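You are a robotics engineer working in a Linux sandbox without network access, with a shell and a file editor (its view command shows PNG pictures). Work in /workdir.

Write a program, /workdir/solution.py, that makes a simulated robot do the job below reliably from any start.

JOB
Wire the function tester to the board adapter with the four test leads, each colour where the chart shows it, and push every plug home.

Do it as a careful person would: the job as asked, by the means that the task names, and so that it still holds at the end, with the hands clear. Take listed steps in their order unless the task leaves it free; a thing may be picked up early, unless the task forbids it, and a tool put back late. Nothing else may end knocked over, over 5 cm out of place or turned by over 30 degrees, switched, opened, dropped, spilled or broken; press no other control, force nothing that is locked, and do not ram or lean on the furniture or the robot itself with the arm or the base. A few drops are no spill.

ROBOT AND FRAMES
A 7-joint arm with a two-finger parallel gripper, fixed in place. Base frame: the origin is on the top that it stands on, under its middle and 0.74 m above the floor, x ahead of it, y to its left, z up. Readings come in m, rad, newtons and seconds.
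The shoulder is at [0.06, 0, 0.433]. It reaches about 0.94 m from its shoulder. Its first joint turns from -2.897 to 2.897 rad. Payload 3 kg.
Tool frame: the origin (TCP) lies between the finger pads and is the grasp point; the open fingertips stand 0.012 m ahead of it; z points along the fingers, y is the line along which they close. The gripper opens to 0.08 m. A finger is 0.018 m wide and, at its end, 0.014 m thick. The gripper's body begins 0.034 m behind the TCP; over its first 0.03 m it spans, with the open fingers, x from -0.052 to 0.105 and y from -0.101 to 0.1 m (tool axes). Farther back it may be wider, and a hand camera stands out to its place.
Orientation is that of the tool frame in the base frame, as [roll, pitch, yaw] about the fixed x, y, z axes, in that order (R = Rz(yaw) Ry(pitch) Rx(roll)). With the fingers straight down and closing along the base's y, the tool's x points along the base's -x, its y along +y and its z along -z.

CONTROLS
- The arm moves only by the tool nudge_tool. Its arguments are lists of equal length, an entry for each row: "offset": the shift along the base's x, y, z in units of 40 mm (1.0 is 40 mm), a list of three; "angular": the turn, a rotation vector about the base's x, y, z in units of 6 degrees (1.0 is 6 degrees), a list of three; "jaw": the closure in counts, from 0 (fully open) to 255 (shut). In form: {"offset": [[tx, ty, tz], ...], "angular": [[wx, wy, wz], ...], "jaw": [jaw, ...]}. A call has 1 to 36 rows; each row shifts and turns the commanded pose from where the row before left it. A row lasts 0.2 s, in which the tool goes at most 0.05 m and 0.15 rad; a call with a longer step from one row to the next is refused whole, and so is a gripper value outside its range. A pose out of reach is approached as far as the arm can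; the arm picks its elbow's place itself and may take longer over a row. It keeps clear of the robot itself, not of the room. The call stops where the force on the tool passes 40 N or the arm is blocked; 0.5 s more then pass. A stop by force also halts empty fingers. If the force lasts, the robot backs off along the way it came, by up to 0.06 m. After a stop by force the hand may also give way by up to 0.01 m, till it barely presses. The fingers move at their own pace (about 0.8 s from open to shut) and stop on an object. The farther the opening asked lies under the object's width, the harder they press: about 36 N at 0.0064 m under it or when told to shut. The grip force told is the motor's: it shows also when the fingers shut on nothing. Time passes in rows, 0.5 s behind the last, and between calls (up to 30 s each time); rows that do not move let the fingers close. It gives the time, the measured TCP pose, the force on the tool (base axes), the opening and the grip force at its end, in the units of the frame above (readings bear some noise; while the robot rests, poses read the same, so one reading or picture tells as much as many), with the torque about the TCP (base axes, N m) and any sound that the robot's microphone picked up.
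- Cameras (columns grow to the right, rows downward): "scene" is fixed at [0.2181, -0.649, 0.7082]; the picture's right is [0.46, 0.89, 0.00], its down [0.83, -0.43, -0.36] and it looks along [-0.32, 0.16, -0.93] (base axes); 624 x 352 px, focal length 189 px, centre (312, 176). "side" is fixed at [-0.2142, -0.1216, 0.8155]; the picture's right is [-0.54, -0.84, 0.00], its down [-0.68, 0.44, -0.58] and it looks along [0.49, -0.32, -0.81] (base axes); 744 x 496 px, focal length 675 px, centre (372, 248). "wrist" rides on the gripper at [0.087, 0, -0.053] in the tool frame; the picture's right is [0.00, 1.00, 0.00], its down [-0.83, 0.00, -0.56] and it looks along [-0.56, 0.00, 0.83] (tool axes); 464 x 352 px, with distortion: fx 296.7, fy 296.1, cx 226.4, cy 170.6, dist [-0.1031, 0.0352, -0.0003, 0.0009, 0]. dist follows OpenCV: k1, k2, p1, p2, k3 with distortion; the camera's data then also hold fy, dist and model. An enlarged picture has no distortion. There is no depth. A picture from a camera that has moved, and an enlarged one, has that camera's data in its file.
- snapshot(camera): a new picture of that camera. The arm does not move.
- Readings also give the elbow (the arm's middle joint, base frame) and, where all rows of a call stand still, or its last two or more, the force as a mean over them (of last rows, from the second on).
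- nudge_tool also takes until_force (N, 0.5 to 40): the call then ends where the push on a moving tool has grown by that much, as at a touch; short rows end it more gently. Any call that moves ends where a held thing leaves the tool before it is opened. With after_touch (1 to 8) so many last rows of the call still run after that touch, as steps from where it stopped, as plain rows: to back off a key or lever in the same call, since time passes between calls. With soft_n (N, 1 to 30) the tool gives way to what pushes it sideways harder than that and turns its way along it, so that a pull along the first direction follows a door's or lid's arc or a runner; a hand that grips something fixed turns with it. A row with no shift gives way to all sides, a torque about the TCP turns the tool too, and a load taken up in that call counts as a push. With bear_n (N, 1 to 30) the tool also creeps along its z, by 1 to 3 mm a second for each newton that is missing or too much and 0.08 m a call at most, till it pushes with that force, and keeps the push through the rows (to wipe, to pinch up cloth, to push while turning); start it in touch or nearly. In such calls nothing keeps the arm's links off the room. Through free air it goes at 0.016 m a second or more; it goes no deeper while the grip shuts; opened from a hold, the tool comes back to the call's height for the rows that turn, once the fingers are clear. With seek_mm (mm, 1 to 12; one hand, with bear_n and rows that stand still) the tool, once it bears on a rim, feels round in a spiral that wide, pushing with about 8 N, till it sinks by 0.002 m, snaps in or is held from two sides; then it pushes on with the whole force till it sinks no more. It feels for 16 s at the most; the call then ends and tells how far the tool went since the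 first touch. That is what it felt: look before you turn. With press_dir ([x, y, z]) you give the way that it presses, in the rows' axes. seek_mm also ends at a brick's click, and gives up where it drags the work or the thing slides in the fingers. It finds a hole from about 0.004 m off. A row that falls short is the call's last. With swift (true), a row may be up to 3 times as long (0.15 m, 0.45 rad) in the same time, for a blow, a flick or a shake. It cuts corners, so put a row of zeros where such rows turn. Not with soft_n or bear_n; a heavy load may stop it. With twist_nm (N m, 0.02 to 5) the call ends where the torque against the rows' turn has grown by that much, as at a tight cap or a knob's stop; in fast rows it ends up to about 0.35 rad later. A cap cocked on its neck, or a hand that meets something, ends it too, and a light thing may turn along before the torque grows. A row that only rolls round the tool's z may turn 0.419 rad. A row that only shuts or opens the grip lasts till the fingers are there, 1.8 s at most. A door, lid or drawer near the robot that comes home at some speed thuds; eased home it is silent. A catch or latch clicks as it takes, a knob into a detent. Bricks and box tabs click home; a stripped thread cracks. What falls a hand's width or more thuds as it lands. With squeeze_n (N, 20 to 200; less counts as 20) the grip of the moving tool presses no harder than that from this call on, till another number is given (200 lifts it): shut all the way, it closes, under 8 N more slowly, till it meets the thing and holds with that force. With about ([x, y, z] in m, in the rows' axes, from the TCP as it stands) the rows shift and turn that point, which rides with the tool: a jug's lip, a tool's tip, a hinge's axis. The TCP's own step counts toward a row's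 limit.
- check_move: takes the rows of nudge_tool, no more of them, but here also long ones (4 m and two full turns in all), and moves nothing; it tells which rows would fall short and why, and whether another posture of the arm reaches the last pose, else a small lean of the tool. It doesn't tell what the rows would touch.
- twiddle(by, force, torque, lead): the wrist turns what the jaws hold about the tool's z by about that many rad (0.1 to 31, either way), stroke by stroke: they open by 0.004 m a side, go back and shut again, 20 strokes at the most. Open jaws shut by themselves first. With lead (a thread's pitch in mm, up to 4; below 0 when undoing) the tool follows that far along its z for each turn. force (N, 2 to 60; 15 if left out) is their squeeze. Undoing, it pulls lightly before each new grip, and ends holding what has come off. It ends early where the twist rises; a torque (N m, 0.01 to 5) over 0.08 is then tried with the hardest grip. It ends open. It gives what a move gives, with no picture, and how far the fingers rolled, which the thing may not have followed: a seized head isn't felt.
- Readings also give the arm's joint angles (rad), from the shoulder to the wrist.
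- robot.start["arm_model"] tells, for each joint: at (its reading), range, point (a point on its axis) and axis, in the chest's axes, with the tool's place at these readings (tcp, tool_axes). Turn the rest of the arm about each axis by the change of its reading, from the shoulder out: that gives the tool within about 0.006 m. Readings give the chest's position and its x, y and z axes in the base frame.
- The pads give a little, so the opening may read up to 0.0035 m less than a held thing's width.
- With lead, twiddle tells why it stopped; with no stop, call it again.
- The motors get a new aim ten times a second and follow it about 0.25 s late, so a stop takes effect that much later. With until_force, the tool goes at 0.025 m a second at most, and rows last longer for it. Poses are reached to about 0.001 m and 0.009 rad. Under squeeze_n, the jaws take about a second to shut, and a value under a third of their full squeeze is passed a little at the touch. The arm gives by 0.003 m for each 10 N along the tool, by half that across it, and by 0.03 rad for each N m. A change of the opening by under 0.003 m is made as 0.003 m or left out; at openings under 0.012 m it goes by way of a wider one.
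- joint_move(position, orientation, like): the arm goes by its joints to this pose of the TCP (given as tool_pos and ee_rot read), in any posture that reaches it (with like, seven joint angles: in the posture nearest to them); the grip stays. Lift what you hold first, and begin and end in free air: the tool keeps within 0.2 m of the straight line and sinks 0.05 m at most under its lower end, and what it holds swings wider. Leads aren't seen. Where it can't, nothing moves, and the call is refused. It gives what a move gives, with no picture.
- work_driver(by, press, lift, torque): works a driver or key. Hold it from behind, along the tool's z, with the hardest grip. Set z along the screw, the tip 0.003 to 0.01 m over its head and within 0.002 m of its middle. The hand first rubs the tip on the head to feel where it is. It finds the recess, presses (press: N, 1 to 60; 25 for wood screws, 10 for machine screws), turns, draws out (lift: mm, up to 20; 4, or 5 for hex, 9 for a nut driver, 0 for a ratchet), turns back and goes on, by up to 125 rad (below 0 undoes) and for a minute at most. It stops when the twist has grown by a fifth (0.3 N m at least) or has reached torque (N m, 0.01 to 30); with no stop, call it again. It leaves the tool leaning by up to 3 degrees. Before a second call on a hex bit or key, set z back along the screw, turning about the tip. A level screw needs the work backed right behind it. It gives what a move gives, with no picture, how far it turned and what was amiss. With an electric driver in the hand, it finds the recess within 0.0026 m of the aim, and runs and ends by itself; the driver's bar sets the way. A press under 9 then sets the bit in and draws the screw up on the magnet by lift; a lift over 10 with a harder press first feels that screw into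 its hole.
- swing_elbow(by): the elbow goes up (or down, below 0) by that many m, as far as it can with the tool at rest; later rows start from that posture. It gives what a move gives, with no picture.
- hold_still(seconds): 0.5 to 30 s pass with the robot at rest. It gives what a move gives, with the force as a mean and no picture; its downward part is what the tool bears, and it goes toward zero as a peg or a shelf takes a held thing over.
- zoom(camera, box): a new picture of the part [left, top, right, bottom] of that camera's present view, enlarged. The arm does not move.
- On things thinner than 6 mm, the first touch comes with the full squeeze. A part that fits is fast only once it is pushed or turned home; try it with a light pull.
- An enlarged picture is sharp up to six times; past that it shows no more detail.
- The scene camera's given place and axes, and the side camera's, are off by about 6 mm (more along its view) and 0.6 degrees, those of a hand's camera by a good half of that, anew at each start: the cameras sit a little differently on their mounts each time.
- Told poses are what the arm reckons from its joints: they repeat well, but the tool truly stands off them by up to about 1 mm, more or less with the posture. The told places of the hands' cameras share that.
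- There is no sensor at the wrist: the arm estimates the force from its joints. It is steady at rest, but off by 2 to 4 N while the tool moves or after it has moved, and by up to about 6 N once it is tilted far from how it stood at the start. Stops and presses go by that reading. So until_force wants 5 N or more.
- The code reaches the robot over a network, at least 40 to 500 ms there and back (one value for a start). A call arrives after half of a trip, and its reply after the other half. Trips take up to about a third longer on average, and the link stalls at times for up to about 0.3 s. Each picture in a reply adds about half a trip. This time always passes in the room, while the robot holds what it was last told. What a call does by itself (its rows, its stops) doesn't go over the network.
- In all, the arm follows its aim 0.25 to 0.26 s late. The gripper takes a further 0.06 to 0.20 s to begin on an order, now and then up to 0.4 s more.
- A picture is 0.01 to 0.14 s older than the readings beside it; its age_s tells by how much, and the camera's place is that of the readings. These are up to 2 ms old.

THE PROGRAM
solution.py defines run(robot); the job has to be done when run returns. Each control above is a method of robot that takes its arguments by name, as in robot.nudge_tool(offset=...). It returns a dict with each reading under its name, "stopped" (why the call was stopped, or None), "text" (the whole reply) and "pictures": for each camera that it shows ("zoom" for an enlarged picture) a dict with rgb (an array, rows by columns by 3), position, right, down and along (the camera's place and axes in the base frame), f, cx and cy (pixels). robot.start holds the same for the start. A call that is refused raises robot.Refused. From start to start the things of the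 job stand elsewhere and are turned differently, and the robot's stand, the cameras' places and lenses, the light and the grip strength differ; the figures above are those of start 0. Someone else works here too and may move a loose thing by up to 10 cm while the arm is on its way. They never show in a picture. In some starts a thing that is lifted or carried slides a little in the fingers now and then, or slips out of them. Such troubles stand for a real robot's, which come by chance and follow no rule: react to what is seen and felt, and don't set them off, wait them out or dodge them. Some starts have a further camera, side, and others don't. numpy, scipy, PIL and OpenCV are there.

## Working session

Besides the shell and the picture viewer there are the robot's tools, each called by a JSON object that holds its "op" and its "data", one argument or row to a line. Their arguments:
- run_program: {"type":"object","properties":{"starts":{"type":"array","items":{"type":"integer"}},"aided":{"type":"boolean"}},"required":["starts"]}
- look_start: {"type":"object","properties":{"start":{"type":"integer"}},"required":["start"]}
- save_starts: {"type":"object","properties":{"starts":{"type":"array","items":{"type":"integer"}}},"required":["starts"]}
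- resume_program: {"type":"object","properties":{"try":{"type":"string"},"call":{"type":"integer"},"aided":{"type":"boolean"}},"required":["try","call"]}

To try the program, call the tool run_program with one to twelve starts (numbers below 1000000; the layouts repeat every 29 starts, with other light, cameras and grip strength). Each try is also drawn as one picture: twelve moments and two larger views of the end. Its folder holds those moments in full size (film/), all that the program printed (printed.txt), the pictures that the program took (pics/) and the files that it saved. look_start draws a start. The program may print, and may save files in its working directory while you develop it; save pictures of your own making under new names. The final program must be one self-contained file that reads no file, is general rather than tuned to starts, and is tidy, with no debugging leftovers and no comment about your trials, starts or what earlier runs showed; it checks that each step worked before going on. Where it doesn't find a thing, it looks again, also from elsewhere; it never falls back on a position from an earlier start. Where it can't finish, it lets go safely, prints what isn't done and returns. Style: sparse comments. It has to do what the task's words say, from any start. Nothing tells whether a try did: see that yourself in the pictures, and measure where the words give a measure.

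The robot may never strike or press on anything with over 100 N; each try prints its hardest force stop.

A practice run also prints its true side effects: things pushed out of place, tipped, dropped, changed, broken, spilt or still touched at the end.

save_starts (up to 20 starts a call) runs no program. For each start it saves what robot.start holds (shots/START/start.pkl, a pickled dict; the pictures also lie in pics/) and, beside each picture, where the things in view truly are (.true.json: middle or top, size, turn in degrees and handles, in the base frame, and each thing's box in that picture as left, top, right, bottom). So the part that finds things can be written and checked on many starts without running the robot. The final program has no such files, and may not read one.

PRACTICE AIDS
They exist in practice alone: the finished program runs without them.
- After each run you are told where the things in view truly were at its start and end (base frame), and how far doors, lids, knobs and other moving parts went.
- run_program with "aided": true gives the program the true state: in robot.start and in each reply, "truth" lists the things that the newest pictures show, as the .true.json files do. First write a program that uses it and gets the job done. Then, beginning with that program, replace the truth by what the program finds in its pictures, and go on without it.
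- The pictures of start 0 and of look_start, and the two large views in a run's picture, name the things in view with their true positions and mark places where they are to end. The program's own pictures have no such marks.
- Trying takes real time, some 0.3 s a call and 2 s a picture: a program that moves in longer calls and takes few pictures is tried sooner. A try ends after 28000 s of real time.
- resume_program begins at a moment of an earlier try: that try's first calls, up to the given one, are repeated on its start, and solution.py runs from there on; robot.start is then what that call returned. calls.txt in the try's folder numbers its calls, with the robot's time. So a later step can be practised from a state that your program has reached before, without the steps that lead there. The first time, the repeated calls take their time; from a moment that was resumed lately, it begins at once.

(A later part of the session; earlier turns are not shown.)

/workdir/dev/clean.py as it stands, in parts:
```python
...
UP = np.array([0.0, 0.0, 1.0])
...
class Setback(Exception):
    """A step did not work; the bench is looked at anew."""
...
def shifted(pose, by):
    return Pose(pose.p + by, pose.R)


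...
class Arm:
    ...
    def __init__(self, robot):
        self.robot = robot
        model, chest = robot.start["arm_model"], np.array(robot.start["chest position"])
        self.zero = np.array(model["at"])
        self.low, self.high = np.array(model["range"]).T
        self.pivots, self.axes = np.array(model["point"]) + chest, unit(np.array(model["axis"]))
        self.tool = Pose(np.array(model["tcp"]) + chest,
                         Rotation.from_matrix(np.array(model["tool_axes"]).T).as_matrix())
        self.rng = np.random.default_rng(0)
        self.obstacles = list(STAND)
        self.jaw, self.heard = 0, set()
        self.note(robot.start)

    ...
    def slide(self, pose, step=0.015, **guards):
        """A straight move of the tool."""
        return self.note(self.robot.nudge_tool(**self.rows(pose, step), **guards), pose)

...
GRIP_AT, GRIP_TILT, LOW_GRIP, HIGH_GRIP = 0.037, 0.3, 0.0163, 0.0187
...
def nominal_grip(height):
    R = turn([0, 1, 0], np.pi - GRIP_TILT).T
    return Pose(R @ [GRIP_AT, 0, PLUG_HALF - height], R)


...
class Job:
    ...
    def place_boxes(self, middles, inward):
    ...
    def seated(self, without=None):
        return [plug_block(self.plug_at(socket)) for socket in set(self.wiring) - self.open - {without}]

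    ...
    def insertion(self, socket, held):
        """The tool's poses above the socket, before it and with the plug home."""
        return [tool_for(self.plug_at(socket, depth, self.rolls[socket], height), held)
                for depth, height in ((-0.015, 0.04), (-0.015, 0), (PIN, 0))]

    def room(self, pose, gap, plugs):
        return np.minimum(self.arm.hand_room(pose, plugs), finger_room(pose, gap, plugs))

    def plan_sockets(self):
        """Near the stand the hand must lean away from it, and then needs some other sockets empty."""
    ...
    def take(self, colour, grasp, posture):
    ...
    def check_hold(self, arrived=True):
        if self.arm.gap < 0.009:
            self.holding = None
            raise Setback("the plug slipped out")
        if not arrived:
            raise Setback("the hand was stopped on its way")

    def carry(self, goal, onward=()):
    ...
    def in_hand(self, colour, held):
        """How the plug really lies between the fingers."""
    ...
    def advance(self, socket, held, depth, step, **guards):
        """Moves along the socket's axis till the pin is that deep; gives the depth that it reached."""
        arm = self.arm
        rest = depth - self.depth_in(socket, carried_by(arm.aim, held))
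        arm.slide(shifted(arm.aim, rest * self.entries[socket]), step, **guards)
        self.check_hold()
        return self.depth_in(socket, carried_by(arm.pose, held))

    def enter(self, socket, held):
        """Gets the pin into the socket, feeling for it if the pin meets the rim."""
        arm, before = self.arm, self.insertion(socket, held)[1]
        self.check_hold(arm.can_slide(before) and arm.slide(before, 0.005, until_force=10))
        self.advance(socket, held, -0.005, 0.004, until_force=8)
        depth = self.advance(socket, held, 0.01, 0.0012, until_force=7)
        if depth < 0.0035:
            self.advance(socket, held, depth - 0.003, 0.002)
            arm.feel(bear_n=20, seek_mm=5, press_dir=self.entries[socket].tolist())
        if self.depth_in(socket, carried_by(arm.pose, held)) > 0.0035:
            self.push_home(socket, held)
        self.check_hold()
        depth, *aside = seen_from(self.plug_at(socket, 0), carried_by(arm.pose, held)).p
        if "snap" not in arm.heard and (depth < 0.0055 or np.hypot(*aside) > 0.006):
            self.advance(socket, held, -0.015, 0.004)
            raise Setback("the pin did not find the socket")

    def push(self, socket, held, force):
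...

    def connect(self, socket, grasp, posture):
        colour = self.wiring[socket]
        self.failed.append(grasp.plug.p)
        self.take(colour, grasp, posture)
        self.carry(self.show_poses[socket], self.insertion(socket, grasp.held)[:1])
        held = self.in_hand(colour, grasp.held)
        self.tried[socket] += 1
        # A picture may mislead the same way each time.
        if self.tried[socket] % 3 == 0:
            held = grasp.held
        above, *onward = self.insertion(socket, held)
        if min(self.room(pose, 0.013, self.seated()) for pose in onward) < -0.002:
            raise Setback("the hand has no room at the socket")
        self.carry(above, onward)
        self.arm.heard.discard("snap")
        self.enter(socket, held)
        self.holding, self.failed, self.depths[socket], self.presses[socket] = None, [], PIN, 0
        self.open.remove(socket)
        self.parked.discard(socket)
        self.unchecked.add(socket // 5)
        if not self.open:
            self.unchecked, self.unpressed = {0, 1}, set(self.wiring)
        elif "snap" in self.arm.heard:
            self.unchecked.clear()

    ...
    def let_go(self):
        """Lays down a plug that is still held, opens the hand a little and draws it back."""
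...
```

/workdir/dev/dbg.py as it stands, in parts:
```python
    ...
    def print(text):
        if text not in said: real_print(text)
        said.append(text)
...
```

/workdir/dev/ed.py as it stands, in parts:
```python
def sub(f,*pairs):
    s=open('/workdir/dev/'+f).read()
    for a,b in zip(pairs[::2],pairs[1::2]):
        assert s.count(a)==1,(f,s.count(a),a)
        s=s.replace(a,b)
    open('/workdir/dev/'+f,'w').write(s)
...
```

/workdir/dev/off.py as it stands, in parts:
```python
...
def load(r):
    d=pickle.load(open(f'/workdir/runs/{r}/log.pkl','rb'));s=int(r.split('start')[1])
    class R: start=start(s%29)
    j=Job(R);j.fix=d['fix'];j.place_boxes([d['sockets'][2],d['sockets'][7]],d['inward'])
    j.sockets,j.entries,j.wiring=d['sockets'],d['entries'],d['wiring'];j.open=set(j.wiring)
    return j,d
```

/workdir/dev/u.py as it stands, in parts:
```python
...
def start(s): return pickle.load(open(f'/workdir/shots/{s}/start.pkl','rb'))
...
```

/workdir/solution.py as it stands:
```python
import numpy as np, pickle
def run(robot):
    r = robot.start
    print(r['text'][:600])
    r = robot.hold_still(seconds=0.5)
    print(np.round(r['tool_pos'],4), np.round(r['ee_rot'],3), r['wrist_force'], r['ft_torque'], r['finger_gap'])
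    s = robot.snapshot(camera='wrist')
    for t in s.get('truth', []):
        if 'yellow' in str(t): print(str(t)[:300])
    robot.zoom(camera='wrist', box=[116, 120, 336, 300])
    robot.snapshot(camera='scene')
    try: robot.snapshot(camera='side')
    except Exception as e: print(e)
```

{"op": "resume_program", "data": {
  "try": "041_start333",
  "call": 539,
  "aided": true
}}

```text
start 333: the program ran to its end; ended at 879 s after 5 calls; force stops 0; side effects: rig yellow lead a is still touched; picture: runs/043_start333/film.png
truly, at the start (base frame, m): red test lead middle [0.306, -0.263, 0.003]; red test plug middle [0.18, -0.345, 0.007], turned 102.0 degrees; red test plug middle [0.158, -0.238, 0.007], turned 101.0 degrees; black test lead middle [0.264, -0.613, 0.003]; black test plug middle [0.167, -0.728, 0.007], turned 118.0 degrees; black test plug middle [0.115, -0.631, 0.007], turned 118.0 degrees; yellow test lead middle [0.244, -0.208, 0.004]; yellow test plug middle [0.1, -0.167, 0.007], turned 53.0 degrees; yellow test plug middle [0.167, -0.079, 0.007], turned 52.0 degrees; blue test lead middle [0.311, -0.466, 0.003]; blue test plug middle [0.193, -0.559, 0.007], turned 107.0 degrees; blue test plug middle [0.161, -0.454, 0.007], turned 107.0 degrees
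truly, at the end (base frame, m): red test lead middle [0.104, -0.472, 0.032]; red test plug middle [0.07, -0.305, 0.036], turned -91.0 degrees; red test plug middle [0.07, -0.615, 0.036], turned 90.0 degrees; black test lead middle [0.161, -0.393, 0.014]; black test plug middle [0.07, -0.575, 0.036], turned 90.0 degrees; black test plug middle [0.071, -0.225, 0.036], turned 89.0 degrees; yellow test lead middle [0.146, -0.447, 0.039]; yellow test plug middle [0.084, -0.495, 0.037], turned 90.0 degrees; yellow test plug middle [0.071, -0.345, 0.036], turned 90.0 degrees; blue test lead middle [0.143, -0.369, 0.035]; blue test plug middle [0.071, -0.455, 0.036], turned 90.0 degrees; blue test plug middle [0.071, -0.185, 0.036], turned 89.0 degrees; wiring chart middle [-0.169, -0.395, 0.133], turned 89.0 degrees
time: 876.5
tool_pos: [0.0877, -0.4952, 0.0497]
ee_rot: [3.14, 0.133, 0.009]
wrist_force: [2.2, 0.1, 0.7]
ft_torque: [0.22, -0.09, -0.01]
finger_gap: 0.0122
grip_force: 30.0
joint angles: [-0.885, 0.812, -0.456, 2.225, 0.785, 0.284, 1.147]
elbow: [0.2088, -0.24, 0.5969]
joints allow a turn about the tool's z of: [1.222, -6.109]
chest position: [0.0003, 0.0002, 0.4332]
chest axes: [[1.0, 0.0, 0.0], [0.0, 1.0, 0.0], [0.0, 0.0, 1.0]]
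stopped in row 10: the force on the tool changed by as much as was asked; the commanded pose now lies on the row's line, as far along as the tool got
[ 0.0878 -0.4951  0.0496] [-3.138  0.14   0.   ] [1.9, 0.7, 1.5] [0.2, -0.02, 0.17] 0.0122
{'name': 'yellow test lead', 'centre': [0.146, -0.447, 0.039], 'corners': [[0.174, -0.462, 0.049], [0.147, -0.36, 0.038], [0.098, -0.345, 0.036], [0.118, -0.508, 0.022]], 'top_z': 0.069}
{'name': 'yellow test plug', 'centre': [0.084, -0.495, 0.037], 'size': [0.013, 0.013, 0.059], 'yaw': 90.0, 'tilt': 76, 'foot_top_z': [0.023, 0.051]}
{'name': 'yellow test plug', 'centre': [0.071, -0.345, 0.036], 'size': [0.013, 0.013, 0.059], 'yaw': 90.0, 'tilt': 90, 'foot_top_z': [0.029, 0.043]}
```

```bash
cd /workdir; ls runs/043_start333/pics; python - <<'E'
import glob
from PIL import Image
fs=[f for f in sorted(glob.glob('runs/043_start333/pics/*.png'))][-4:]
print(fs)
im=Image.new('RGB',(1500,1000))
for i,f in enumerate(fs):
    a=Image.open(f).convert('RGB'); s=min(750/a.size[0],500/a.size[1]); a=a.resize((int(a.size[0]*s),int(a.size[1]*s))); im.paste(a,((i%2)*750,(i//2)*500))
im.save('v/m.png')
E
cat dev/p1_base.py | sed -n 1,140p
```

```text
595_wrist.json
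595_wrist.png
596_zoom.json
596_zoom.png
597_scene.json
597_scene.png
598_side.json
598_side.png
['runs/043_start333/pics/595_wrist.png', 'runs/043_start333/pics/596_zoom.png', 'runs/043_start333/pics/597_scene.png', 'runs/043_start333/pics/598_side.png']
"""Wires the function tester to the board adapter with four test leads, as the chart shows."""
import re
from collections import Counter, namedtuple
from contextlib import suppress
from dataclasses import dataclass
from functools import lru_cache, partial
from itertools import product

import cv2
import numpy as np
from scipy.ndimage import distance_transform_edt, map_coordinates
from scipy.optimize import least_squares, minimize
from scipy.spatial.transform import Rotation

UP = np.array([0.0, 0.0, 1.0])
COLOURS = ("red", "yellow", "blue", "black")
TINTS = {"red": (2, -1, -1), "yellow": (1, 1, -2), "blue": (-1, 0, 1), "black": (-1, -1, -1)}
SOCKET_NAMES = ("24V", "0V", "PE", "SIG", "MES", "A", "B", "C", "D", "E")

# Sizes of the things, in m. A plug's frame has its origin at the pin's tip and x along the pin.
SOCKET_PITCH, SOCKET_HEIGHT, BOX_SPACING = 0.04, 0.036, 0.27
PIN, BODY_MIDDLE, BODY_END, BOOT_END, PLUG_HALF = 0.014, 0.031, 0.048, 0.059, 0.0065
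# A cable from a socket is off the bench up to HANGING before the boxes.
LEAD_LENGTH, BENCH_DEPTH, HANGING = 0.48, 0.35, 0.17

Pose = namedtuple("Pose", "p R")
Block = namedtuple("Block", "centre half axes radius", defaults=(np.eye(3), 0.0))


class GiveUp(Exception):
    pass


class Setback(Exception):
    """A step did not work; the bench is looked at anew."""


def but(items, one):
    return [item for item in items if item is not one]


def by_cost(option):
    return option[0]


def unit(v):
    return v / np.linalg.norm(v, axis=-1, keepdims=True)


def flat(v):
    return unit(v * [1, 1, 0])


def turn(axis, angle):
    return Rotation.from_rotvec(np.multiply.outer(angle, axis)).as_matrix()


def bearing(angle):
    return np.stack([np.cos(angle), np.sin(angle), np.zeros_like(angle)], -1)


def angle_of(v):
    return np.arctan2(v[..., 1], v[..., 0])


def wrap(angle):
    return (angle + np.pi) % (2 * np.pi) - np.pi


def level(heading):
    return np.stack(np.broadcast_arrays(heading, np.cross(UP, heading), UP), -1)


def hand_axes(heading, tilt):
    """Fingers down and tilted towards the heading, with the camera trailing."""
    return level(heading) @ turn([0, 1, 0], np.pi - tilt)


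def shifted(pose, by):
    return Pose(pose.p + by, pose.R)


def seen_from(frame, pose):
    return Pose((pose.p - frame.p) @ frame.R, frame.R.T @ pose.R)


def carried_by(frame, pose):
    return Pose(frame.p + frame.R @ pose.p, frame.R @ pose.R)


def tool_for(plug, held):
    """The tool's pose that puts a plug, which lies so in the tool frame, at the given pose."""
    R = plug.R @ held.R.T
    return Pose(plug.p - R @ held.p, R)


def distance_to(block, points):
    d = np.abs((points - block.centre) @ block.axes) - block.half
    return np.linalg.norm(np.maximum(d, 0), axis=-1) + np.minimum(d.max(-1), 0) - block.radius


def corners(block):
    signs = np.array(list(product((-1, 1), repeat=3)))
    return block.centre + (signs * np.add(block.half, block.radius)) @ block.axes.T


def plug_block(plug):
    return Block(plug.p - 0.036 * plug.R[:, 0], (0.023, PLUG_HALF, PLUG_HALF), plug.R)


def apart(plug, other):
    return np.linalg.norm(plug_block(plug).centre - plug_block(other).centre)


def front_of(plug):
    return plug.p - PIN * plug.R[:, 0]


def boot_of(plug):
    return plug.p - BOOT_END * plug.R[:, 0]


def finger_room(pose, gap, blocks):
    parts = np.array([(side * (gap / 2 + y), z, r) for side in (-1, 1)
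                      for y, z, r in ((0.007, 0.004, 0.009), (0.008, -0.008, 0.01), (0.013, -0.021, 0.011))])
    centres = pose.p[..., None, :] + parts[:, :2] @ np.swapaxes(pose.R, -1, -2)[..., 1:, :]
    gaps = [distance_to(block, centres) - parts[:, 2] for block in blocks]
    return np.min(gaps, (0, -1)) if gaps else np.inf


def finger_blocks(pose, gap):
    parts = ((0.007, 0.002, (0.009, 0.007, 0.010)), (0.016, -0.021, (0.011, 0.010, 0.013)))
    return [Block(pose.p + pose.R @ [0, side * (gap / 2 + y), z], half, pose.R)
            for side in (-1, 1) for y, z, half in parts]
```

View /workdir/v/m.png

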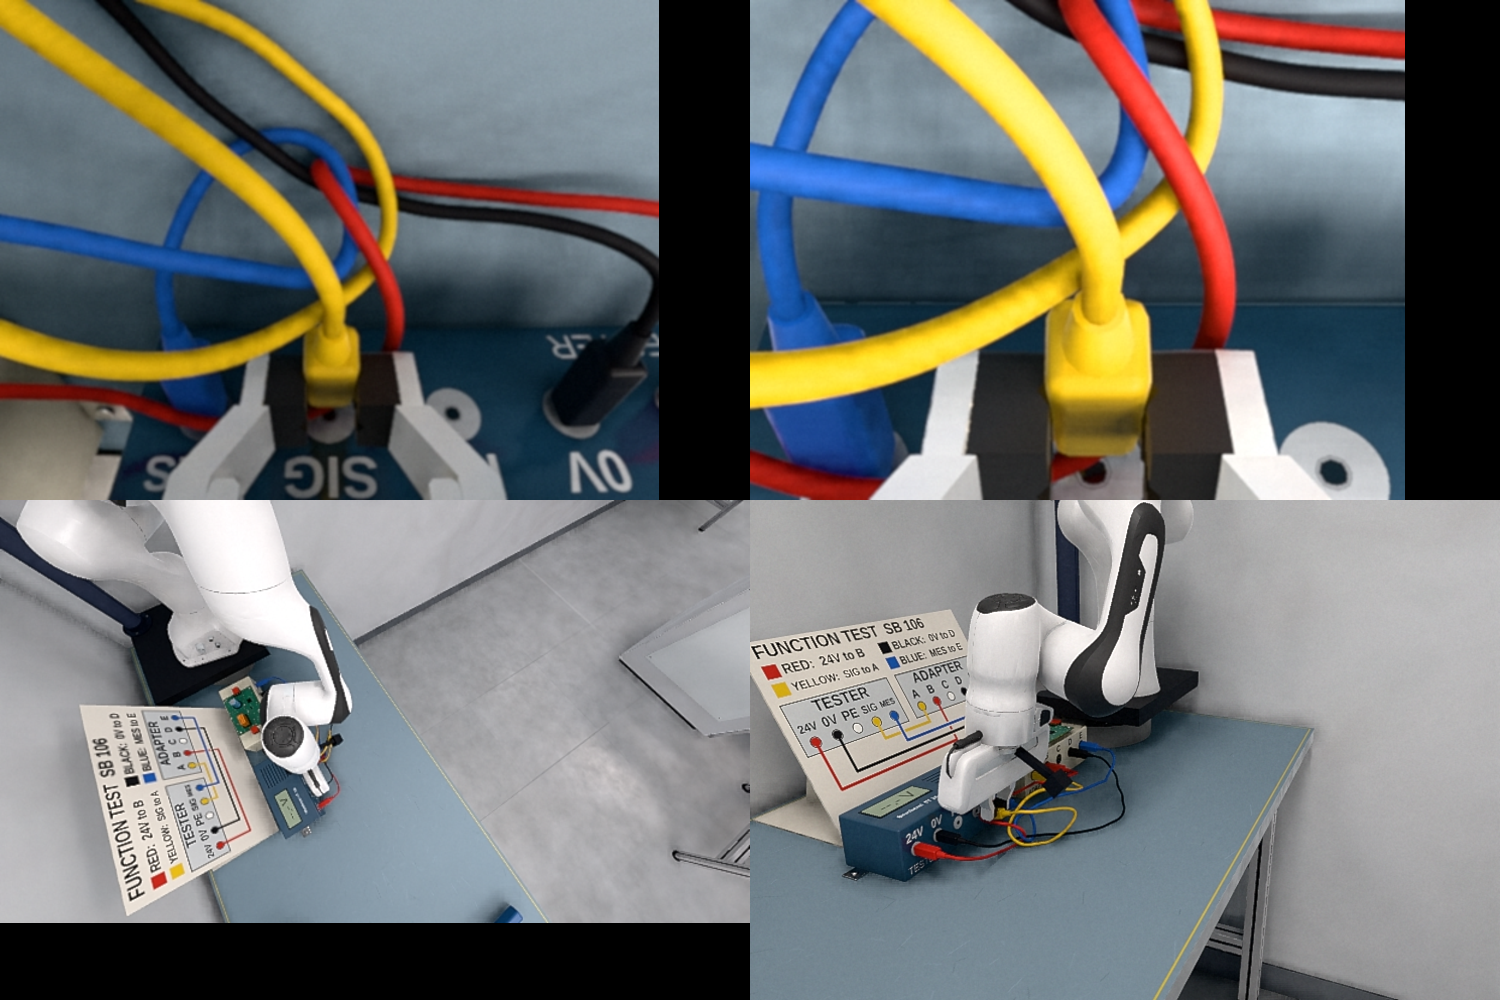

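```bash
cd /workdir; for r in 033_start139 033_start148 036_start206; do echo == $r; grep -n -B22 -A3 "did not find" runs/$r/trace.txt | grep -v "> carry\|> let_go" | sed 's/stopped in row \([0-9]*\): the force on the tool changed by as much as was.\{0,5\}/STOP\1 /; s/  */ /g' | cut -c1-260; done; grep -l "did not find" runs/0[23]*/trace.txt
```

```text
== 033_start139
107- > sight_plug (blue,P[102.1, -357.3, 6.5],(0.004,0.004,0,0,0,0.1),0.07)
108- pic 39
109- < sight_plug (P[103.6, -356.8, 6.5],0.9239)
110- #208 t316 nudge [ 135.8 -374.1 40.8] F [-1. 3.8 0.8] gap 24.8 
111- #209 t318 nudge {'until_force': 8} [ 136. -373.7 16.3] F [-0.7 2.5 0.2] gap 24.8 
112- #210 t324 nudge [ 136. -373.7 16.4] F [-0.9 2.5 0.7] gap 15.8 
113- #211 t325 nudge {'until_force': 12} [ 135.9 -373.9 24. ] F [-1.3 1.7 -1.7] gap 15.8 
114- #212 t328 nudge {'until_force': 12} [ 136.1 -373.5 81.3] F [-1.6 3.6 -1.5] gap 15.8 
116- > in_hand 
117- > sight_plug (blue,P[158.0, -285.3, 57.9],(0.003,0.001,0.003,0,0.1,0),0.04,0.3971)
118- pic 40
119- < sight_plug (P[159.2, -288.4, 53.8],0.8538)
120- < in_hand P[-32.3, 0.0, 24.5]
122- > enter 
123- #223 t340 nudge {'until_force': 10} [ 108.3 -189.2 46.2] F [-0.5 2.6 0. ] gap 15.5 
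124- #224 t342 nudge {'until_force': 8} [ 98.8 -189.5 46. ] F [-0.7 0.9 -1.4] gap 15.5 
125- #225 t344 nudge {'until_force': 7} [ 93.3 -189.4 46.4] F [ 0.5 2.7 -0.7] gap 15.5 STOP9 
126- #226 t345 nudge [ 95.8 -189. 46.1] F [-1.7 3.1 -0.8] gap 15.5 
127- #227 t362 nudge {'seek_mm': 5} [ 91.2 -190.7 49.4] F [ 6.3 1.3 -2.2] gap 14.9 ['the tool went since the first touch: [-0.0018, -0.0011, 0.0033]']
128- #228 t364 nudge [ 105.8 -191. 49.1] F [-2.1 1.5 -0.6] gap 14.9 
129: ! the pin did not find the socket [-2.314 0.834 0.747 2.702 -1.342 1.002 -3.423]
131- #229 t365 nudge [ 102.3 -191.5 79.8] F [-1.5 4.3 -2.5] gap 14.9 
--
459- > sight_plug (blue,P[119.4, -277.0, 6.5],(0.004,0.004,0,0,0,0.1),0.07)
460- pic 112
461- < sight_plug (P[117.0, -277.1, 6.5],0.9647)
462- #688 t1062 nudge [ 148.9 -295.7 40.9] F [-2. 3.5 -0.6] gap 24.1 
463- #689 t1064 nudge {'until_force': 8} [ 148.9 -295.4 16. ] F [-1.7 2.3 -1.4] gap 24.1 
464- #690 t1065 nudge [ 149. -295.4 16. ] F [-1.7 2.4 -1.4] gap 12.2 
465- #691 t1067 nudge {'until_force': 12} [ 175.4 -310. 23.4] F [-0.9 2.9 -3.3] gap 12.2 
466- #692 t1070 nudge {'until_force': 12} [ 174.9 -309.9 81.6] F [ 0.2 1.6 -4.5] gap 12.2 
468- > in_hand 
469- > sight_plug (blue,P[157.7, -285.1, 58.7],(0.003,0.001,0.003,0,0.1,0),0.04,0)
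470- pic 113
471- < sight_plug (P[161.9, -285.3, 52.8],0.9407)
472- < in_hand P[-29.8, 0.0, 27.0]
474- > enter 
475- #703 t1083 nudge {'until_force': 10} [ 108.3 -189.7 48.1] F [-2.9 2.5 -1.8] gap 12.2 
476- #704 t1084 nudge {'until_force': 8} [ 98.5 -189.3 47.8] F [-1.4 1.2 -1.6] gap 12.2 
477- #705 t1086 nudge {'until_force': 7} [ 92.5 -190. 48.1] F [ 0. 0.8 -3. ] gap 12.2 STOP9 
478- #706 t1087 nudge [ 95.7 -189.5 47.6] F [-1.2 3. -1.5] gap 12.2 
479- #707 t1104 nudge {'seek_mm': 5} [ 92.2 -187.1 52.9] F [ 7.1 0. -2.3] gap 12.2 ['the tool went since the first touch: [0.0, 0.0026, 0.0047]']
480- #708 t1106 nudge [ 106.4 -185.8 51.6] F [-2.7 2.8 -3. ] gap 12.2 
481: ! the pin did not find the socket [-2.192 0.787 0.705 2.707 -1.293 0.993 -3.402]
483- #709 t1107 nudge [ 104.4 -184.5 79.4] F [-0.6 2.7 -3.5] gap 12.2 
== 033_start148
249- > sight_plug (blue,P[216.2, -321.2, 6.5],(0.004,0.004,0,0,0,0.1),0.07)
250- pic 64
251- < sight_plug (P[219.5, -318.8, 6.5],0.9546)
252- #359 t642 nudge [ 182.9 -330. 41.2] F [-2. -0.9 2.3] gap 30.1 
253- #360 t644 nudge {'until_force': 8} [ 182.6 -330. 15.9] F [0. 0.2 2.3] gap 30.1 
254- #361 t645 nudge [ 182.7 -330.1 16.2] F [-0.4 -1. 1.4] gap 12.2 
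255- #362 t647 nudge {'until_force': 12} [ 153.6 -338.6 23.8] F [0. 0.4 2.3] gap 12.2 
256- #363 t650 nudge {'until_force': 12} [ 153.7 -338.4 81.2] F [ 0.3 0.3 -0.5] gap 12.2 
258- > in_hand 
259- > sight_plug (blue,P[463.0, -545.8, 56.6],(0.003,0.001,0.003,0,0.1,0),0.04,0)
260- pic 65
261- < sight_plug (P[462.4, -548.6, 67.1],0.898)
262- < in_hand P[-27.5, 0.0, 10.7]
264- > enter 
265- #374 t666 nudge {'until_force': 10} [ 507.5 -504.1 47.2] F [0.6 0.7 1.9] gap 12.2 
266- #375 t667 nudge {'until_force': 8} [ 511.6 -499.5 47.2] F [-4.9 -1.9 1.7] gap 12.2 
267- #376 t669 nudge {'until_force': 7} [ 511.4 -499.4 47.4] F [-1.5 -0.2 -0.2] gap 12.2 STOP6 
268- #377 t670 nudge [ 509.9 -501.4 47.3] F [-1.3 0.2 -0.3] gap 12.2 
269- #378 t688 nudge {'seek_mm': 5} [ 513.5 -500.7 51.5] F [-8.3 -1.3 1.2] gap 12.2 ['the tool went since the first touch: [0.0018, -0.0016, 0.0046]']
270- #379 t689 nudge [ 512.9 -502.5 51.7] F [-1.5 3.7 -1.1] gap 12.2 
271: ! the pin did not find the socket [-1.028 1.014 0.206 1.562 -0.307 0.597 -1.445]
273- #380 t691 nudge [ 514.2 -501.3 79.3] F [-8.1 0. -1.2] gap 12.2 
== 036_start206
319- pic 82
320- < sight_plug (P[308.5, -304.4, 6.5],0.719)
321- #459 t778 nudge [ 310.4 -371.3 40.9] F [ 1.5 -1.1 -0.3] gap 24.6 
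322- #460 t781 nudge {'until_force': 8} [ 310.6 -370.4 16.4] F [ 0.8 -0.4 -0.5] gap 24.6 
323- #461 t783 nudge {'until_force': 8} [ 309.7 -348.8 15.9] F [ 0.6 -4.9 -2.7] gap 24.6 
324- #462 t784 nudge [ 309.6 -348.9 15.8] F [-0.7 -3.8 -1.8] gap 12.7 
325- #463 t786 nudge {'until_force': 12} [ 310.9 -378.2 24.1] F [ 1.4 1.2 -2.1] gap 12.7 
326- #464 t789 nudge {'until_force': 12} [ 310.4 -378.4 81.1] F [ 1.4 0.1 -1.9] gap 12.7 
328- > in_hand 
329- > sight_plug (blue,P[464.9, -546.6, 58.2],(0.003,0.001,0.003,0,0.1,0),0.04)
330- pic 83
331- < sight_plug (P[461.4, -550.5, 69.7],0.9991)
332- < in_hand P[-24.6, 0.0, 10.5]
334- > enter 
335- #474 t802 nudge {'until_force': 10} [ 508.5 -502.4 34.7] F [-0.5 -0.2 -0.2] gap 12.4 
336- #475 t804 nudge {'until_force': 8} [ 510.8 -500.2 34.9] F [-1.7 -1.5 -0.6] gap 12.4 STOP3 
337- #476 t805 nudge {'until_force': 7} [ 511. -500.5 34.8] F [-2.5 -2.1 -0.9] gap 12.4 STOP5 
338- #477 t806 nudge [ 509.2 -502.6 34.3] F [-0.1 -1.2 -3. ] gap 12.4 
339- #478 t824 nudge {'seek_mm': 5} [ 512.7 -502.3 39.7] F [-8.7 -3.7 -2.9] gap 12.4 ['the tool went since the first touch: [0.002, -0.0023, 0.005]']
340- #479 t825 nudge [ 512.7 -502.4 39.6] F [-4.1 -0.5 -2.7] gap 12.4 
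341: ! the pin did not find the socket [-1.07 1.091 0.182 1.443 0.454 0.766 -2.121]
343- #480 t827 nudge [ 516.6 -499.8 79.7] F [ 0.1 -0.7 -2.5] gap 12.4 
runs/022_start59/trace.txt
runs/023_start69/trace.txt
runs/024_start83/trace.txt
runs/029_start109/trace.txt
runs/029_start119/trace.txt
runs/032_start127/trace.txt
runs/032_start129/trace.txt
runs/032_start130/trace.txt
runs/033_start139/trace.txt
runs/033_start141/trace.txt
runs/033_start148/trace.txt
runs/036_start206/trace.txt
```

```bash
cd /workdir; cat dev/p5_job.py; cat dev/build.sh
```

```text
# ---------------------------------------------------------------- the job

# A plug is gripped this far behind its tip, with the hand tilted and the TCP at one of two heights.
GRIP_AT, GRIP_TILT, LOW_GRIP, HIGH_GRIP = 0.037, 0.3, 0.0163, 0.0187
GRIP_GAP, TIGHT_GAP, CABLE_GRIP = 0.024, 0.018, 0.0132
PATIENCE, UNPLUGGING_COST = 50, 6
GRIP_ZONE = patch(range(-46, -24, 2), (-2, 2))
BETWEEN_FINGERS = patch(range(-50, -23, 2), range(-10, 11, 2))
UNDER_FINGERS = patch(range(-46, -23, 2), (*range(-28, -11, 2), *range(12, 29, 2)))
BEFORE_GRIP, BEHIND_GRIP = patch(range(-46, 3, 2), (-2, 2)), patch(range(-100, -47, 2), range(-8, 9, 4))
WAY_FORWARD = patch(range(-8, 33, 2), range(-12, 13, 4))
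AROUND_CABLE = patch(range(-13, 14, 2), range(-25, 26, 2))
PULLS = np.concatenate([reach * bearing(np.arange(16) * np.pi / 8) for reach in (0.03, 0.05, 0.075, 0.1, 0.14, 0.2)])

# The fingers come down `landing` before the grip and slide to it; they draw the plug forward by `draw` before lifting.
Grasp = namedtuple("Grasp", "plug skew held gap landing draw risk")
Drag = namedtuple("Drag", "cost grip shift lift posture")


@dataclass(eq=False)
class Stage:
    """How a lead lies now or later: its open sockets, points on its cable and the moves that may follow."""
    colour: str
    sockets: list
    cable: np.ndarray
    moves: list


@dataclass(eq=False)
class Move:
    plug: Pose
    socket: int
    cost: float
    after: Stage


def grip_of(plug):
    return plug.p - GRIP_AT * plug.R[..., 0]


def nearness(cable, points):
    """1 where a cable passes a point, falling to 0 well away from it."""
    gaps = np.linalg.norm((cable - points[..., None, :])[..., :2], axis=-1)
    return np.clip((0.06 - gaps.min(-1, initial=1)) / 0.04, 0, 1)


def nominal_grip(height):
    R = turn([0, 1, 0], np.pi - GRIP_TILT).T
    return Pose(R @ [GRIP_AT, 0, PLUG_HALF - height], R)


def swivelled(plug, angle):
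    R = turn(UP, angle) @ plug.R
    return Pose(grip_of(plug) + GRIP_AT * R[..., 0], R)


def taking(grasp):
    """The tool's poses above the plug, landed, on the plug, out from under a cable, and up."""
    pick, ahead = tool_for(swivelled(grasp.plug, grasp.skew), grasp.held), grasp.plug.R[:, 0]
    return [shifted(pick, by) for by in (0.075 * UP, grasp.landing * ahead, 0,
                                         grasp.draw * ahead + 0.008 * UP, grasp.draw * ahead + 0.065 * UP)]


class Job:
    def __init__(self, robot):
        self.robot, self.arm = robot, Arm(robot)
        self.wrist = robot.start["pictures"]["wrist"]
        view, tool = View(self.wrist), self.arm.pose
        self.mount = Pose((view.eye - tool.p) @ tool.R, tool.R.T @ view.axes)
        self.fix = np.zeros(6)
        self.wiring, self.depths, self.holding = {}, {}, None
        self.open, self.unchecked, self.unpressed, self.parked = set(), set(), set(), set()
        self.failed, self.tried, self.presses, self.cleared = [], Counter(), Counter(), Counter()

    def picture(self, target, half_width):
        """An enlarged hand-camera picture of the space round a point."""
        self.arm.settle()
        tool = self.arm.pose
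        local = ((target - tool.p) @ tool.R - self.mount.p) @ self.mount.R
        size = np.array(self.wrist["rgb"].shape[1::-1])
        half = size / 2 * min(1, half_width * self.wrist["f"] / local[2] / (size[0] / 2))
        middle = np.clip([self.wrist["cx"], self.wrist["cy"]] + self.wrist["f"] * local[:2] / local[2],
                         half, size - half)
        box = np.round(np.r_[middle - half, middle + half]).astype(int).tolist()
        return View(self.robot.zoom(camera="wrist", box=box)["pictures"]["zoom"], self.fix)

    def viewpoint(self, target, distance, heading, slant, lean=0.0):
        """The tool's pose that shows the target above the fingers, seen aslant from behind the heading."""
        axes = turn(heading, lean) @ hand_axes(heading, slant - 0.46)
        sight = turn(heading, lean) @ (np.sin(slant) * heading - np.cos(slant) * UP)
        return Pose(target - distance * sight - axes @ self.mount.p, axes)

    def look(self, target, distance, heading, slant, half_width, swings=(0, 0.5, -0.5)):
        away = np.sign(np.cross(heading, UP) @ (target - self.arm.pivots[0]))
        options = [self.viewpoint(target, distance, turn(UP, swing) @ heading, slant + more, away * lean)
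                   for lean, more in ((0, 0), (0.2, 0), (0.4, 0.1), (0.6, 0.2)) for swing in swings]
        return self.picture(target, half_width) if self.arm.travel(options) else None

    def board_sightings(self):
        """Places where the circuit board may be: first from the pictures at hand, then looking round."""
        pictures = self.robot.start["pictures"]
        for step in range(7):
            boards = [board for picture in pictures.values() for board in find_boards(View(picture))]
            yield from sorted(boards, key=by_cost)[:2]
            spot = np.array([*self.arm.pose.p[:2], 0.42])
            self.arm.travel([Pose(spot, hand_axes(bearing(step * np.pi / 3), 0))])
            self.arm.settle()
            pictures = {name: self.robot.snapshot(camera=name)["pictures"][name] for name in pictures}

    def find_boxes(self):
        for _, centre, _ in self.board_sightings():
            heading = flat(centre - self.arm.pose.p)
            view = self.look(centre, 0.45, heading, 0.1, 0.4, swings=(0, 0.8, -0.8, 1.6, -1.6, 2.4, -2.4))
            boards = find_boards(view) if view else []
            if not boards:
                continue
            _, centre, axis = min(boards, key=by_cost)
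            inward = back_of(view, centre, axis)
            if inward is None:
                continue
            adapter = centre * [1, 1, 0] - 0.04 * inward + SOCKET_HEIGHT * UP
            if self.measure_sockets([adapter - BOX_SPACING * np.cross(inward, UP), adapter], inward):
                return
            self.arm.obstacles = list(STAND)
        raise GiveUp("the tester and the adapter were not found")

    def place_boxes(self, middles, inward):
        self.inward, self.along = inward, np.cross(inward, UP)
        self.origin = np.mean(middles, axis=0) * [1, 1, 0]
        axes = np.stack([self.along, inward, UP], 1)
        tester, adapter = (middle * [1, 1, 0] for middle in middles)
        self.boxes = [Block(tester + axes @ [0, 0.05, 0.035], (0.113, 0.05, 0.035), axes),
                      Block(adapter + axes @ [0, 0.05, 0.035], (0.108, 0.05, 0.035), axes),
                      Block(adapter + axes @ [0, 0.05, 0.075], (0.063, 0.043, 0.006), axes),
                      Block(adapter + axes @ [0, 0.05, 0.08], (0.08, 0.014, 0.01), axes),
                      Block(adapter + axes @ [0, 0.065, 0.1], (0.05, 0.02, 0.02), axes)]
        chart = Block(self.origin + axes @ [0, 0.25, 0.1], (0.28, 0.09, 0.16), turn(self.along, -0.33) @ axes)
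        walls = [Block(self.origin + axes @ [0, 0.46, 0.5], (1.5, 0.1, 1.0), axes),
                 Block(self.origin + axes @ [0.7, 0, 0.5], (0.1, 1.5, 1.0), axes)]
        self.arm.obstacles = [*STAND, *self.boxes, chart, *walls]

    def measure_sockets(self, middles, inward):
        self.place_boxes(middles, inward)
        sightings = []
        for box in (1, 0):
            seen = 0
            for distance, slant, swing, lean in ((0.3, 0.85, 0, 0), (0.26, 1.15, 0, 0), (0.25, 0.95, 0.5, 0),
                                                 (0.25, 0.95, -0.5, 0), (0.25, 0.9, 0, 0.35), (0.25, 0.9, 0, -0.35),
                                                 (0.33, 1.0, 0.25, 0), (0.33, 1.0, -0.25, 0)):
                pose = self.viewpoint(middles[box], distance, turn(UP, swing) @ inward, slant, lean)
                if seen >= 5 or not self.arm.travel([pose]):
                    continue
                view = self.picture(middles[box], 0.13)
                pixels = find_sockets(view, middles[box], inward, light=box == 0)
                if pixels is not None:
                    seen += 1
                    sightings.append((view.picture, box, pixels))
                    points = view.onto(pixels, SOCKET_HEIGHT * UP)
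                    middles[box], inward = points.mean(0), np.cross(UP, flat(points[-1] - points[0]))
            if seen < 2:
                return False
        rows, self.fix, misfit = adjust(sightings, [[*middle[:2], angle_of(inward), middle[2]] for middle in middles])
        self.sockets = np.concatenate([socket_row(*row) for row in rows])
        self.place_boxes([self.sockets[2], self.sockets[7]], np.cross(UP, flat(self.sockets[9] - self.sockets[0])))
        self.entries = np.repeat(bearing(rows[:, 2]), 5, axis=0)
        return misfit < 0.0008

cd /workdir/dev
cat p1_base.py p2_arm.py p3_view.py p4_leads.py p5_job.py p6_wire.py > clean.py
if [ "$1" = clean ]; then cp clean.py ../solution.py; else cat clean.py dbg.py > ../solution.py; fi
python -c "import ast;ast.parse(open('/workdir/solution.py').read())"
```

```bash
cd /workdir/dev; cat ed.py; python - <<'E'
from ed import *
sub('p6_wire.py', '''        """Gets the pin into the socket, feeling for it if the pin meets the rim."""''', '''        """Gets the pin into the socket, feeling for it if the pin meets the rim; tells whether it went in."""''')
sub('p6_wire.py', '''        if "snap" not in arm.heard and (depth < 0.0055 or np.hypot(*aside) > 0.006):
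            self.advance(socket, held, -0.015, 0.004)
            raise Setback("the pin did not find the socket")
''', '''        return "snap" in arm.heard or depth > 0.0055 and np.hypot(*aside) < 0.006
''')
sub('p6_wire.py', '''    def connect(self, socket, grasp, posture):
        colour = self.wiring[socket]
        self.failed.append(grasp.plug.p)
        self.take(colour, grasp, posture)
        self.carry(self.show_poses[socket], self.insertion(socket, grasp.held)[:1])
        held = self.in_hand(colour, grasp.held)
        self.tried[socket] += 1
        # A picture may mislead the same way each time.
        if self.tried[socket] % 3 == 0:
            held = grasp.held
        above, *onward = self.insertion(socket, held)
        if min(self.room(pose, 0.013, self.seated()) for pose in onward) < -0.002:
            raise Setback("the hand has no room at the socket")
        self.carry(above, onward)
        self.arm.heard.discard("snap")
        self.enter(socket, held)
''', '''    def plug_in(self, socket, gripped):
        """After a miss the plug is lifted clear of any cable caught before it, looked at anew and brought down."""
        arm, held = self.arm, gripped
        for height in (0, 0.06, 0.06):
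            self.carry(shifted(self.show_poses[socket], height * UP), [shifted(self.insertion(socket, held)[0], height * UP)])
            held = self.in_hand(self.wiring[socket], held)
            self.tried[socket] += 1
            # A picture may mislead the same way each time.
            if self.tried[socket] % 4 == 0:
                held = gripped
            above, *onward = self.insertion(socket, held)
            if min(self.room(pose, 0.013, self.seated()) for pose in onward) < -0.002:
                raise Setback("the hand has no room at the socket")
            self.carry(shifted(above, height * UP), onward)
            arm.heard.discard("snap")
            if self.enter(socket, held):
                return
            self.advance(socket, held, -0.02, 0.004)
            self.check_hold(arm.slide(shifted(arm.aim, 0.1 * UP), 0.005, until_force=10))
        raise Setback("the pin did not find the socket")

    def connect(self, socket, grasp, posture):
        self.failed.append(grasp.plug.p)
        self.take(self.wiring[socket], grasp, posture)
        self.plug_in(socket, grasp.held)
''')
E
cat > probe333.py <<'E'
import pickle, numpy as np
L = pickle.load(open('/workdir/runs/042_start333/log.pkl','rb'))
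txt = f'''
def _probe(self):
    self.fix = np.array({L['fix'].tolist()})
    self.sockets = np.array({L['sockets'].tolist()}); self.entries = np.array({L['entries'].tolist()})
    self.place_boxes([self.sockets[2], self.sockets[7]], np.array({L['inward'].tolist()}))
    self.wiring = {dict((int(k), v) for k, v in L['wiring'].items())}; self.open = set(self.wiring)
    self.arm.jaw = 255
    self.plan_sockets(); self.open = {{3}}
    arm, held = self.arm, nominal_grip(LOW_GRIP)
    self.advance(3, held, -0.02, 0.004)
    self.check_hold(arm.slide(shifted(arm.aim, 0.1 * UP), 0.005, until_force=10))
    self.robot.snapshot(camera="side"); self.robot.snapshot(camera="wrist")
    self.plug_in(3, held)
    self.robot.snapshot(camera="side"); self.robot.snapshot(camera="wrist")
    self.let_go()
Job.wire = _probe
Job.report = lambda self: None
'''
src = open('/workdir/dev/clean.py').read().replace('for height in (0, 0.06, 0.06)', 'for height in (0.06, 0.06)')
src = src.replace('self.wrist = robot.start["pictures"]["wrist"]', 'self.wrist = robot.snapshot(camera="wrist")["pictures"]["wrist"]')
src = src.replace('model, chest = robot.start["arm_model"], np.array(robot.start["chest position"])', 'model, chest = %r, np.array(%r)' % (lambda s: (s['arm_model'], list(s['chest position'])))(pickle.load(open('/workdir/shots/333/start.pkl','rb'))))
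open('/workdir/solution.py','w').write(src + txt + open('/workdir/dev/dbg.py').read())
E
sh build.sh
```

```text
def sub(f,*pairs):
    s=open('/workdir/dev/'+f).read()
    for a,b in zip(pairs[::2],pairs[1::2]):
        assert s.count(a)==1,(f,s.count(a),a)
        s=s.replace(a,b)
    open('/workdir/dev/'+f,'w').write(s)
def between(f,a,b,new):
    s=open('/workdir/dev/'+f).read()
    i=s.index(a);j=s.index(b,i) if b else len(s)
    open('/workdir/dev/'+f,'w').write(s[:i]+new+s[j:])
```

{"op": "save_starts", "data": {
  "starts": [333]
}}

```text
shots/333: start.pkl, pics/000_scene.true.json, pics/000_wrist.true.json, pics/000_side.true.json
```

```bash
cd /workdir/dev; python probe333.py; python -c "import ast;ast.parse(open('/workdir/solution.py').read())"; grep -n "model, chest" ../solution.py | cut -c1-300
```

```text
161:        model, chest = {'at': [0.25045, -0.34872, -0.84264, 2.53247, -0.33859, 0.87598, -0.33877], 'range': [[-2.86234, 2.86234], [-1.72788, 1.72788], [-2.86234, 2.86234], [0.10472, 3.03687], [-2.86234, 2.86234], [-0.57596, 3.12414], [-3.64774, 2.07694]], 'point': [[0.06, 0.0, 0.0], [0.06, 0.0, 
```

{"op": "resume_program", "data": {
  "try": "041_start333",
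  "call": 544
}}

```text
start 333: the program ran to its end; ended at 917 s after 5 calls; force stops 0; side effects: none; picture: runs/045_start333/film.png
truly, at the start (base frame, m): red test lead middle [0.306, -0.263, 0.003]; red test plug middle [0.18, -0.345, 0.007], turned 102.0 degrees; red test plug middle [0.158, -0.238, 0.007], turned 101.0 degrees; black test lead middle [0.264, -0.613, 0.003]; black test plug middle [0.167, -0.728, 0.007], turned 118.0 degrees; black test plug middle [0.115, -0.631, 0.007], turned 118.0 degrees; yellow test lead middle [0.244, -0.208, 0.004]; yellow test plug middle [0.1, -0.167, 0.007], turned 53.0 degrees; yellow test plug middle [0.167, -0.079, 0.007], turned 52.0 degrees; blue test lead middle [0.311, -0.466, 0.003]; blue test plug middle [0.193, -0.559, 0.007], turned 107.0 degrees; blue test plug middle [0.161, -0.454, 0.007], turned 107.0 degrees
truly, at the end (base frame, m): red test lead middle [0.151, -0.466, 0.039]; red test plug middle [0.07, -0.305, 0.036], turned -91.0 degrees; red test plug middle [0.07, -0.615, 0.036], turned 90.0 degrees; black test lead middle [0.173, -0.395, 0.015]; black test plug middle [0.07, -0.575, 0.036], turned 90.0 degrees; black test plug middle [0.071, -0.225, 0.036], turned 90.0 degrees; yellow test lead middle [0.178, -0.441, 0.042]; yellow test plug middle [0.146, -0.459, 0.027], turned 56.0 degrees; yellow test plug middle [0.071, -0.345, 0.036], turned 90.0 degrees; blue test lead middle [0.166, -0.363, 0.021]; blue test plug middle [0.071, -0.455, 0.036], turned 90.0 degrees; blue test plug middle [0.071, -0.185, 0.036], turned 89.0 degrees; wiring chart middle [-0.169, -0.395, 0.133], turned 89.0 degrees
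Stopping: the hand was stopped on its way.
END open {3} time 916.9 calls 5 setbacks 1 drags None
```

```bash
cd /workdir; cut -c1-250 runs/045_start333/trace.txt
```

```text
> wire 
> plan_sockets 
{0:-0,1:-0,3:-0,4:-0,5:-0,6:-0,8:-0.3,9:-0.45} {0: set(), 1: set(), 3: set(), 4: set(), 5: set(), 6: set(), 8: set(), 9: {8, 6}}
   #2 t910 nudge  [ 101.2 -492.4   56.5] F [-1.2 -0.2  1.8] gap 12.2  
   #3 t915 nudge {'until_force': 10} [ 101.5 -492.3  157.1] F [-1.   0.7  0. ] gap 12.2  
   ! the hand was stopped on its way [-0.618  0.555 -0.747  2.363  0.602  0.449  1.279]
> let_go 
   #4 t916 nudge  [  94.3 -491.7  156.5] F [1.4 0.8 0.1] gap 12.2  
   #5 t917 nudge  [  94.2 -491.7  156.5] F [1.6 0.8 0.5] gap 20.1  
```

```bash
cd /workdir/dev; sed -i 's/    self.advance(3, held, -0.02, 0.004)/    self.robot.snapshot(camera="side"); self.robot.snapshot(camera="wrist")/' probe333.py; python probe333.py
```

```text
(no output)
```

{"op": "resume_program", "data": {
  "try": "041_start333",
  "call": 545
}}

```text
start 333: the program ran to its end; ended at 948 s after 24 calls; force stops 0; side effects: none; picture: runs/046_start333/film.png
truly, at the start (base frame, m): red test lead middle [0.306, -0.263, 0.003]; red test plug middle [0.18, -0.345, 0.007], turned 102.0 degrees; red test plug middle [0.158, -0.238, 0.007], turned 101.0 degrees; black test lead middle [0.264, -0.613, 0.003]; black test plug middle [0.167, -0.728, 0.007], turned 118.0 degrees; black test plug middle [0.115, -0.631, 0.007], turned 118.0 degrees; yellow test lead middle [0.244, -0.208, 0.004]; yellow test plug middle [0.1, -0.167, 0.007], turned 53.0 degrees; yellow test plug middle [0.167, -0.079, 0.007], turned 52.0 degrees; blue test lead middle [0.311, -0.466, 0.003];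 blue test plug middle [0.193, -0.559, 0.007], turned 107.0 degrees; blue test plug middle [0.161, -0.454, 0.007], turned 107.0 degrees
truly, at the end (base frame, m): red test lead middle [0.152, -0.466, 0.04]; red test plug middle [0.07, -0.305, 0.036], turned -91.0 degrees; red test plug middle [0.07, -0.615, 0.036], turned 91.0 degrees; black test lead middle [0.173, -0.395, 0.015]; black test plug middle [0.07, -0.575, 0.036], turned 90.0 degrees; black test plug middle [0.071, -0.225, 0.036], turned 90.0 degrees; yellow test lead middle [0.171, -0.447, 0.043]; yellow test plug middle [0.13, -0.508, 0.026], turned 96.0 degrees; yellow test plug middle [0.071, -0.345, 0.036], turned 90.0 degrees; blue test lead middle [0.166, -0.364, 0.022]; blue test plug middle [0.071, -0.455, 0.036], turned 90.0 degrees; blue test plug middle [0.071, -0.185, 0.036], turned 89.0 degrees; wiring chart middle [-0.169, -0.395, 0.133], turned 89.0 degrees
END open {3} time 948.1 calls 24 setbacks 0 drags None
```

```bash
cd /workdir; cut -c1-250 runs/046_start333/trace.txt; python - <<'E'
import glob
from PIL import Image
fs=[f for f in sorted(glob.glob('runs/046_start333/pics/*.png'))][-7:]
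print(fs)
im=Image.new('RGB',(1800,1200))
for i,f in enumerate(fs):
    a=Image.open(f).convert('RGB')
    if 'side' in f: a=a.crop((150,180,450,420))
    s=min(600/a.size[0],400/a.size[1]); a=a.resize((int(a.size[0]*s),int(a.size[1]*s))); im.paste(a,((i%3)*600,(i//3)*400))
im.save('v/m.png')
E
```

```text
> wire 
> plan_sockets 
{0:-0,1:-0,3:-0,4:-0,5:-0,6:-0,8:-0.3,9:-0.45} {0: set(), 1: set(), 3: set(), 4: set(), 5: set(), 6: set(), 8: set(), 9: {8, 6}}
   #4 t915 nudge {'until_force': 10} [ 104.4 -492.6  157.8] F [ 0.2  0.2 -0.2] gap 12.2  
> carry 
> in_hand 
  > sight_plug (yellow,P[157.8, -494.3, 119.0],(0.003,0.001,0.003,0,0.1,0),0.04)
       pic 0
    < sight_plug (P[164.1, -492.8, 121.3],0.9494)
  < in_hand P[-25.8, 0.0, 19.6]
> carry 
> enter 
     #15 t929 nudge {'until_force': 10} [  99.3 -494.8   48.6] F [-1.4  0.3  2.4] gap 12.2  
     #16 t930 nudge {'until_force': 8} [  89.  -494.7   48.3] F [1.2 0.7 1.3] gap 12.2  
     #17 t933 nudge {'until_force': 7} [  74.1 -494.6   47.9] F [0.8 0.7 1.1] gap 12.2  
     #18 t938 nudge {'until_force': 22.198430307762866} [  66.5 -495.9   48.8] F [3.3 0.3 0. ] gap 12.2 stopped in row 20: the force on the tool changed by as much as was ask 
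     #19 t942 nudge {'until_force': 28.699334728782123} [  66.3 -494.5   47.9] F [2.2 0.2 1.1] gap 12.2 stopped in row 15: the force on the tool changed by as much as was ask 
     #20 t944 nudge {'until_force': 15.799556485854747} [  66.3 -494.5   47.8] F [2.7 1.7 0. ] gap 12.2 stopped in row 10: the force on the tool changed by as much as was ask 
  < enter True
> let_go 
     #23 t946 nudge  [  66.3 -494.8   48.6] F [0.7 0.1 1.3] gap 20.1  
     #24 t948 nudge  [  87.7 -495.   131.1] F [-1.2  0.9 -0.7] gap 20.1  
['runs/046_start333/pics/604_side.png', 'runs/046_start333/pics/605_wrist.png', 'runs/046_start333/pics/607_side.png', 'runs/046_start333/pics/608_wrist.png', 'runs/046_start333/pics/612_zoom.png', 'runs/046_start333/pics/623_side.png', 'runs/046_start333/pics/624_wrist.png']
```

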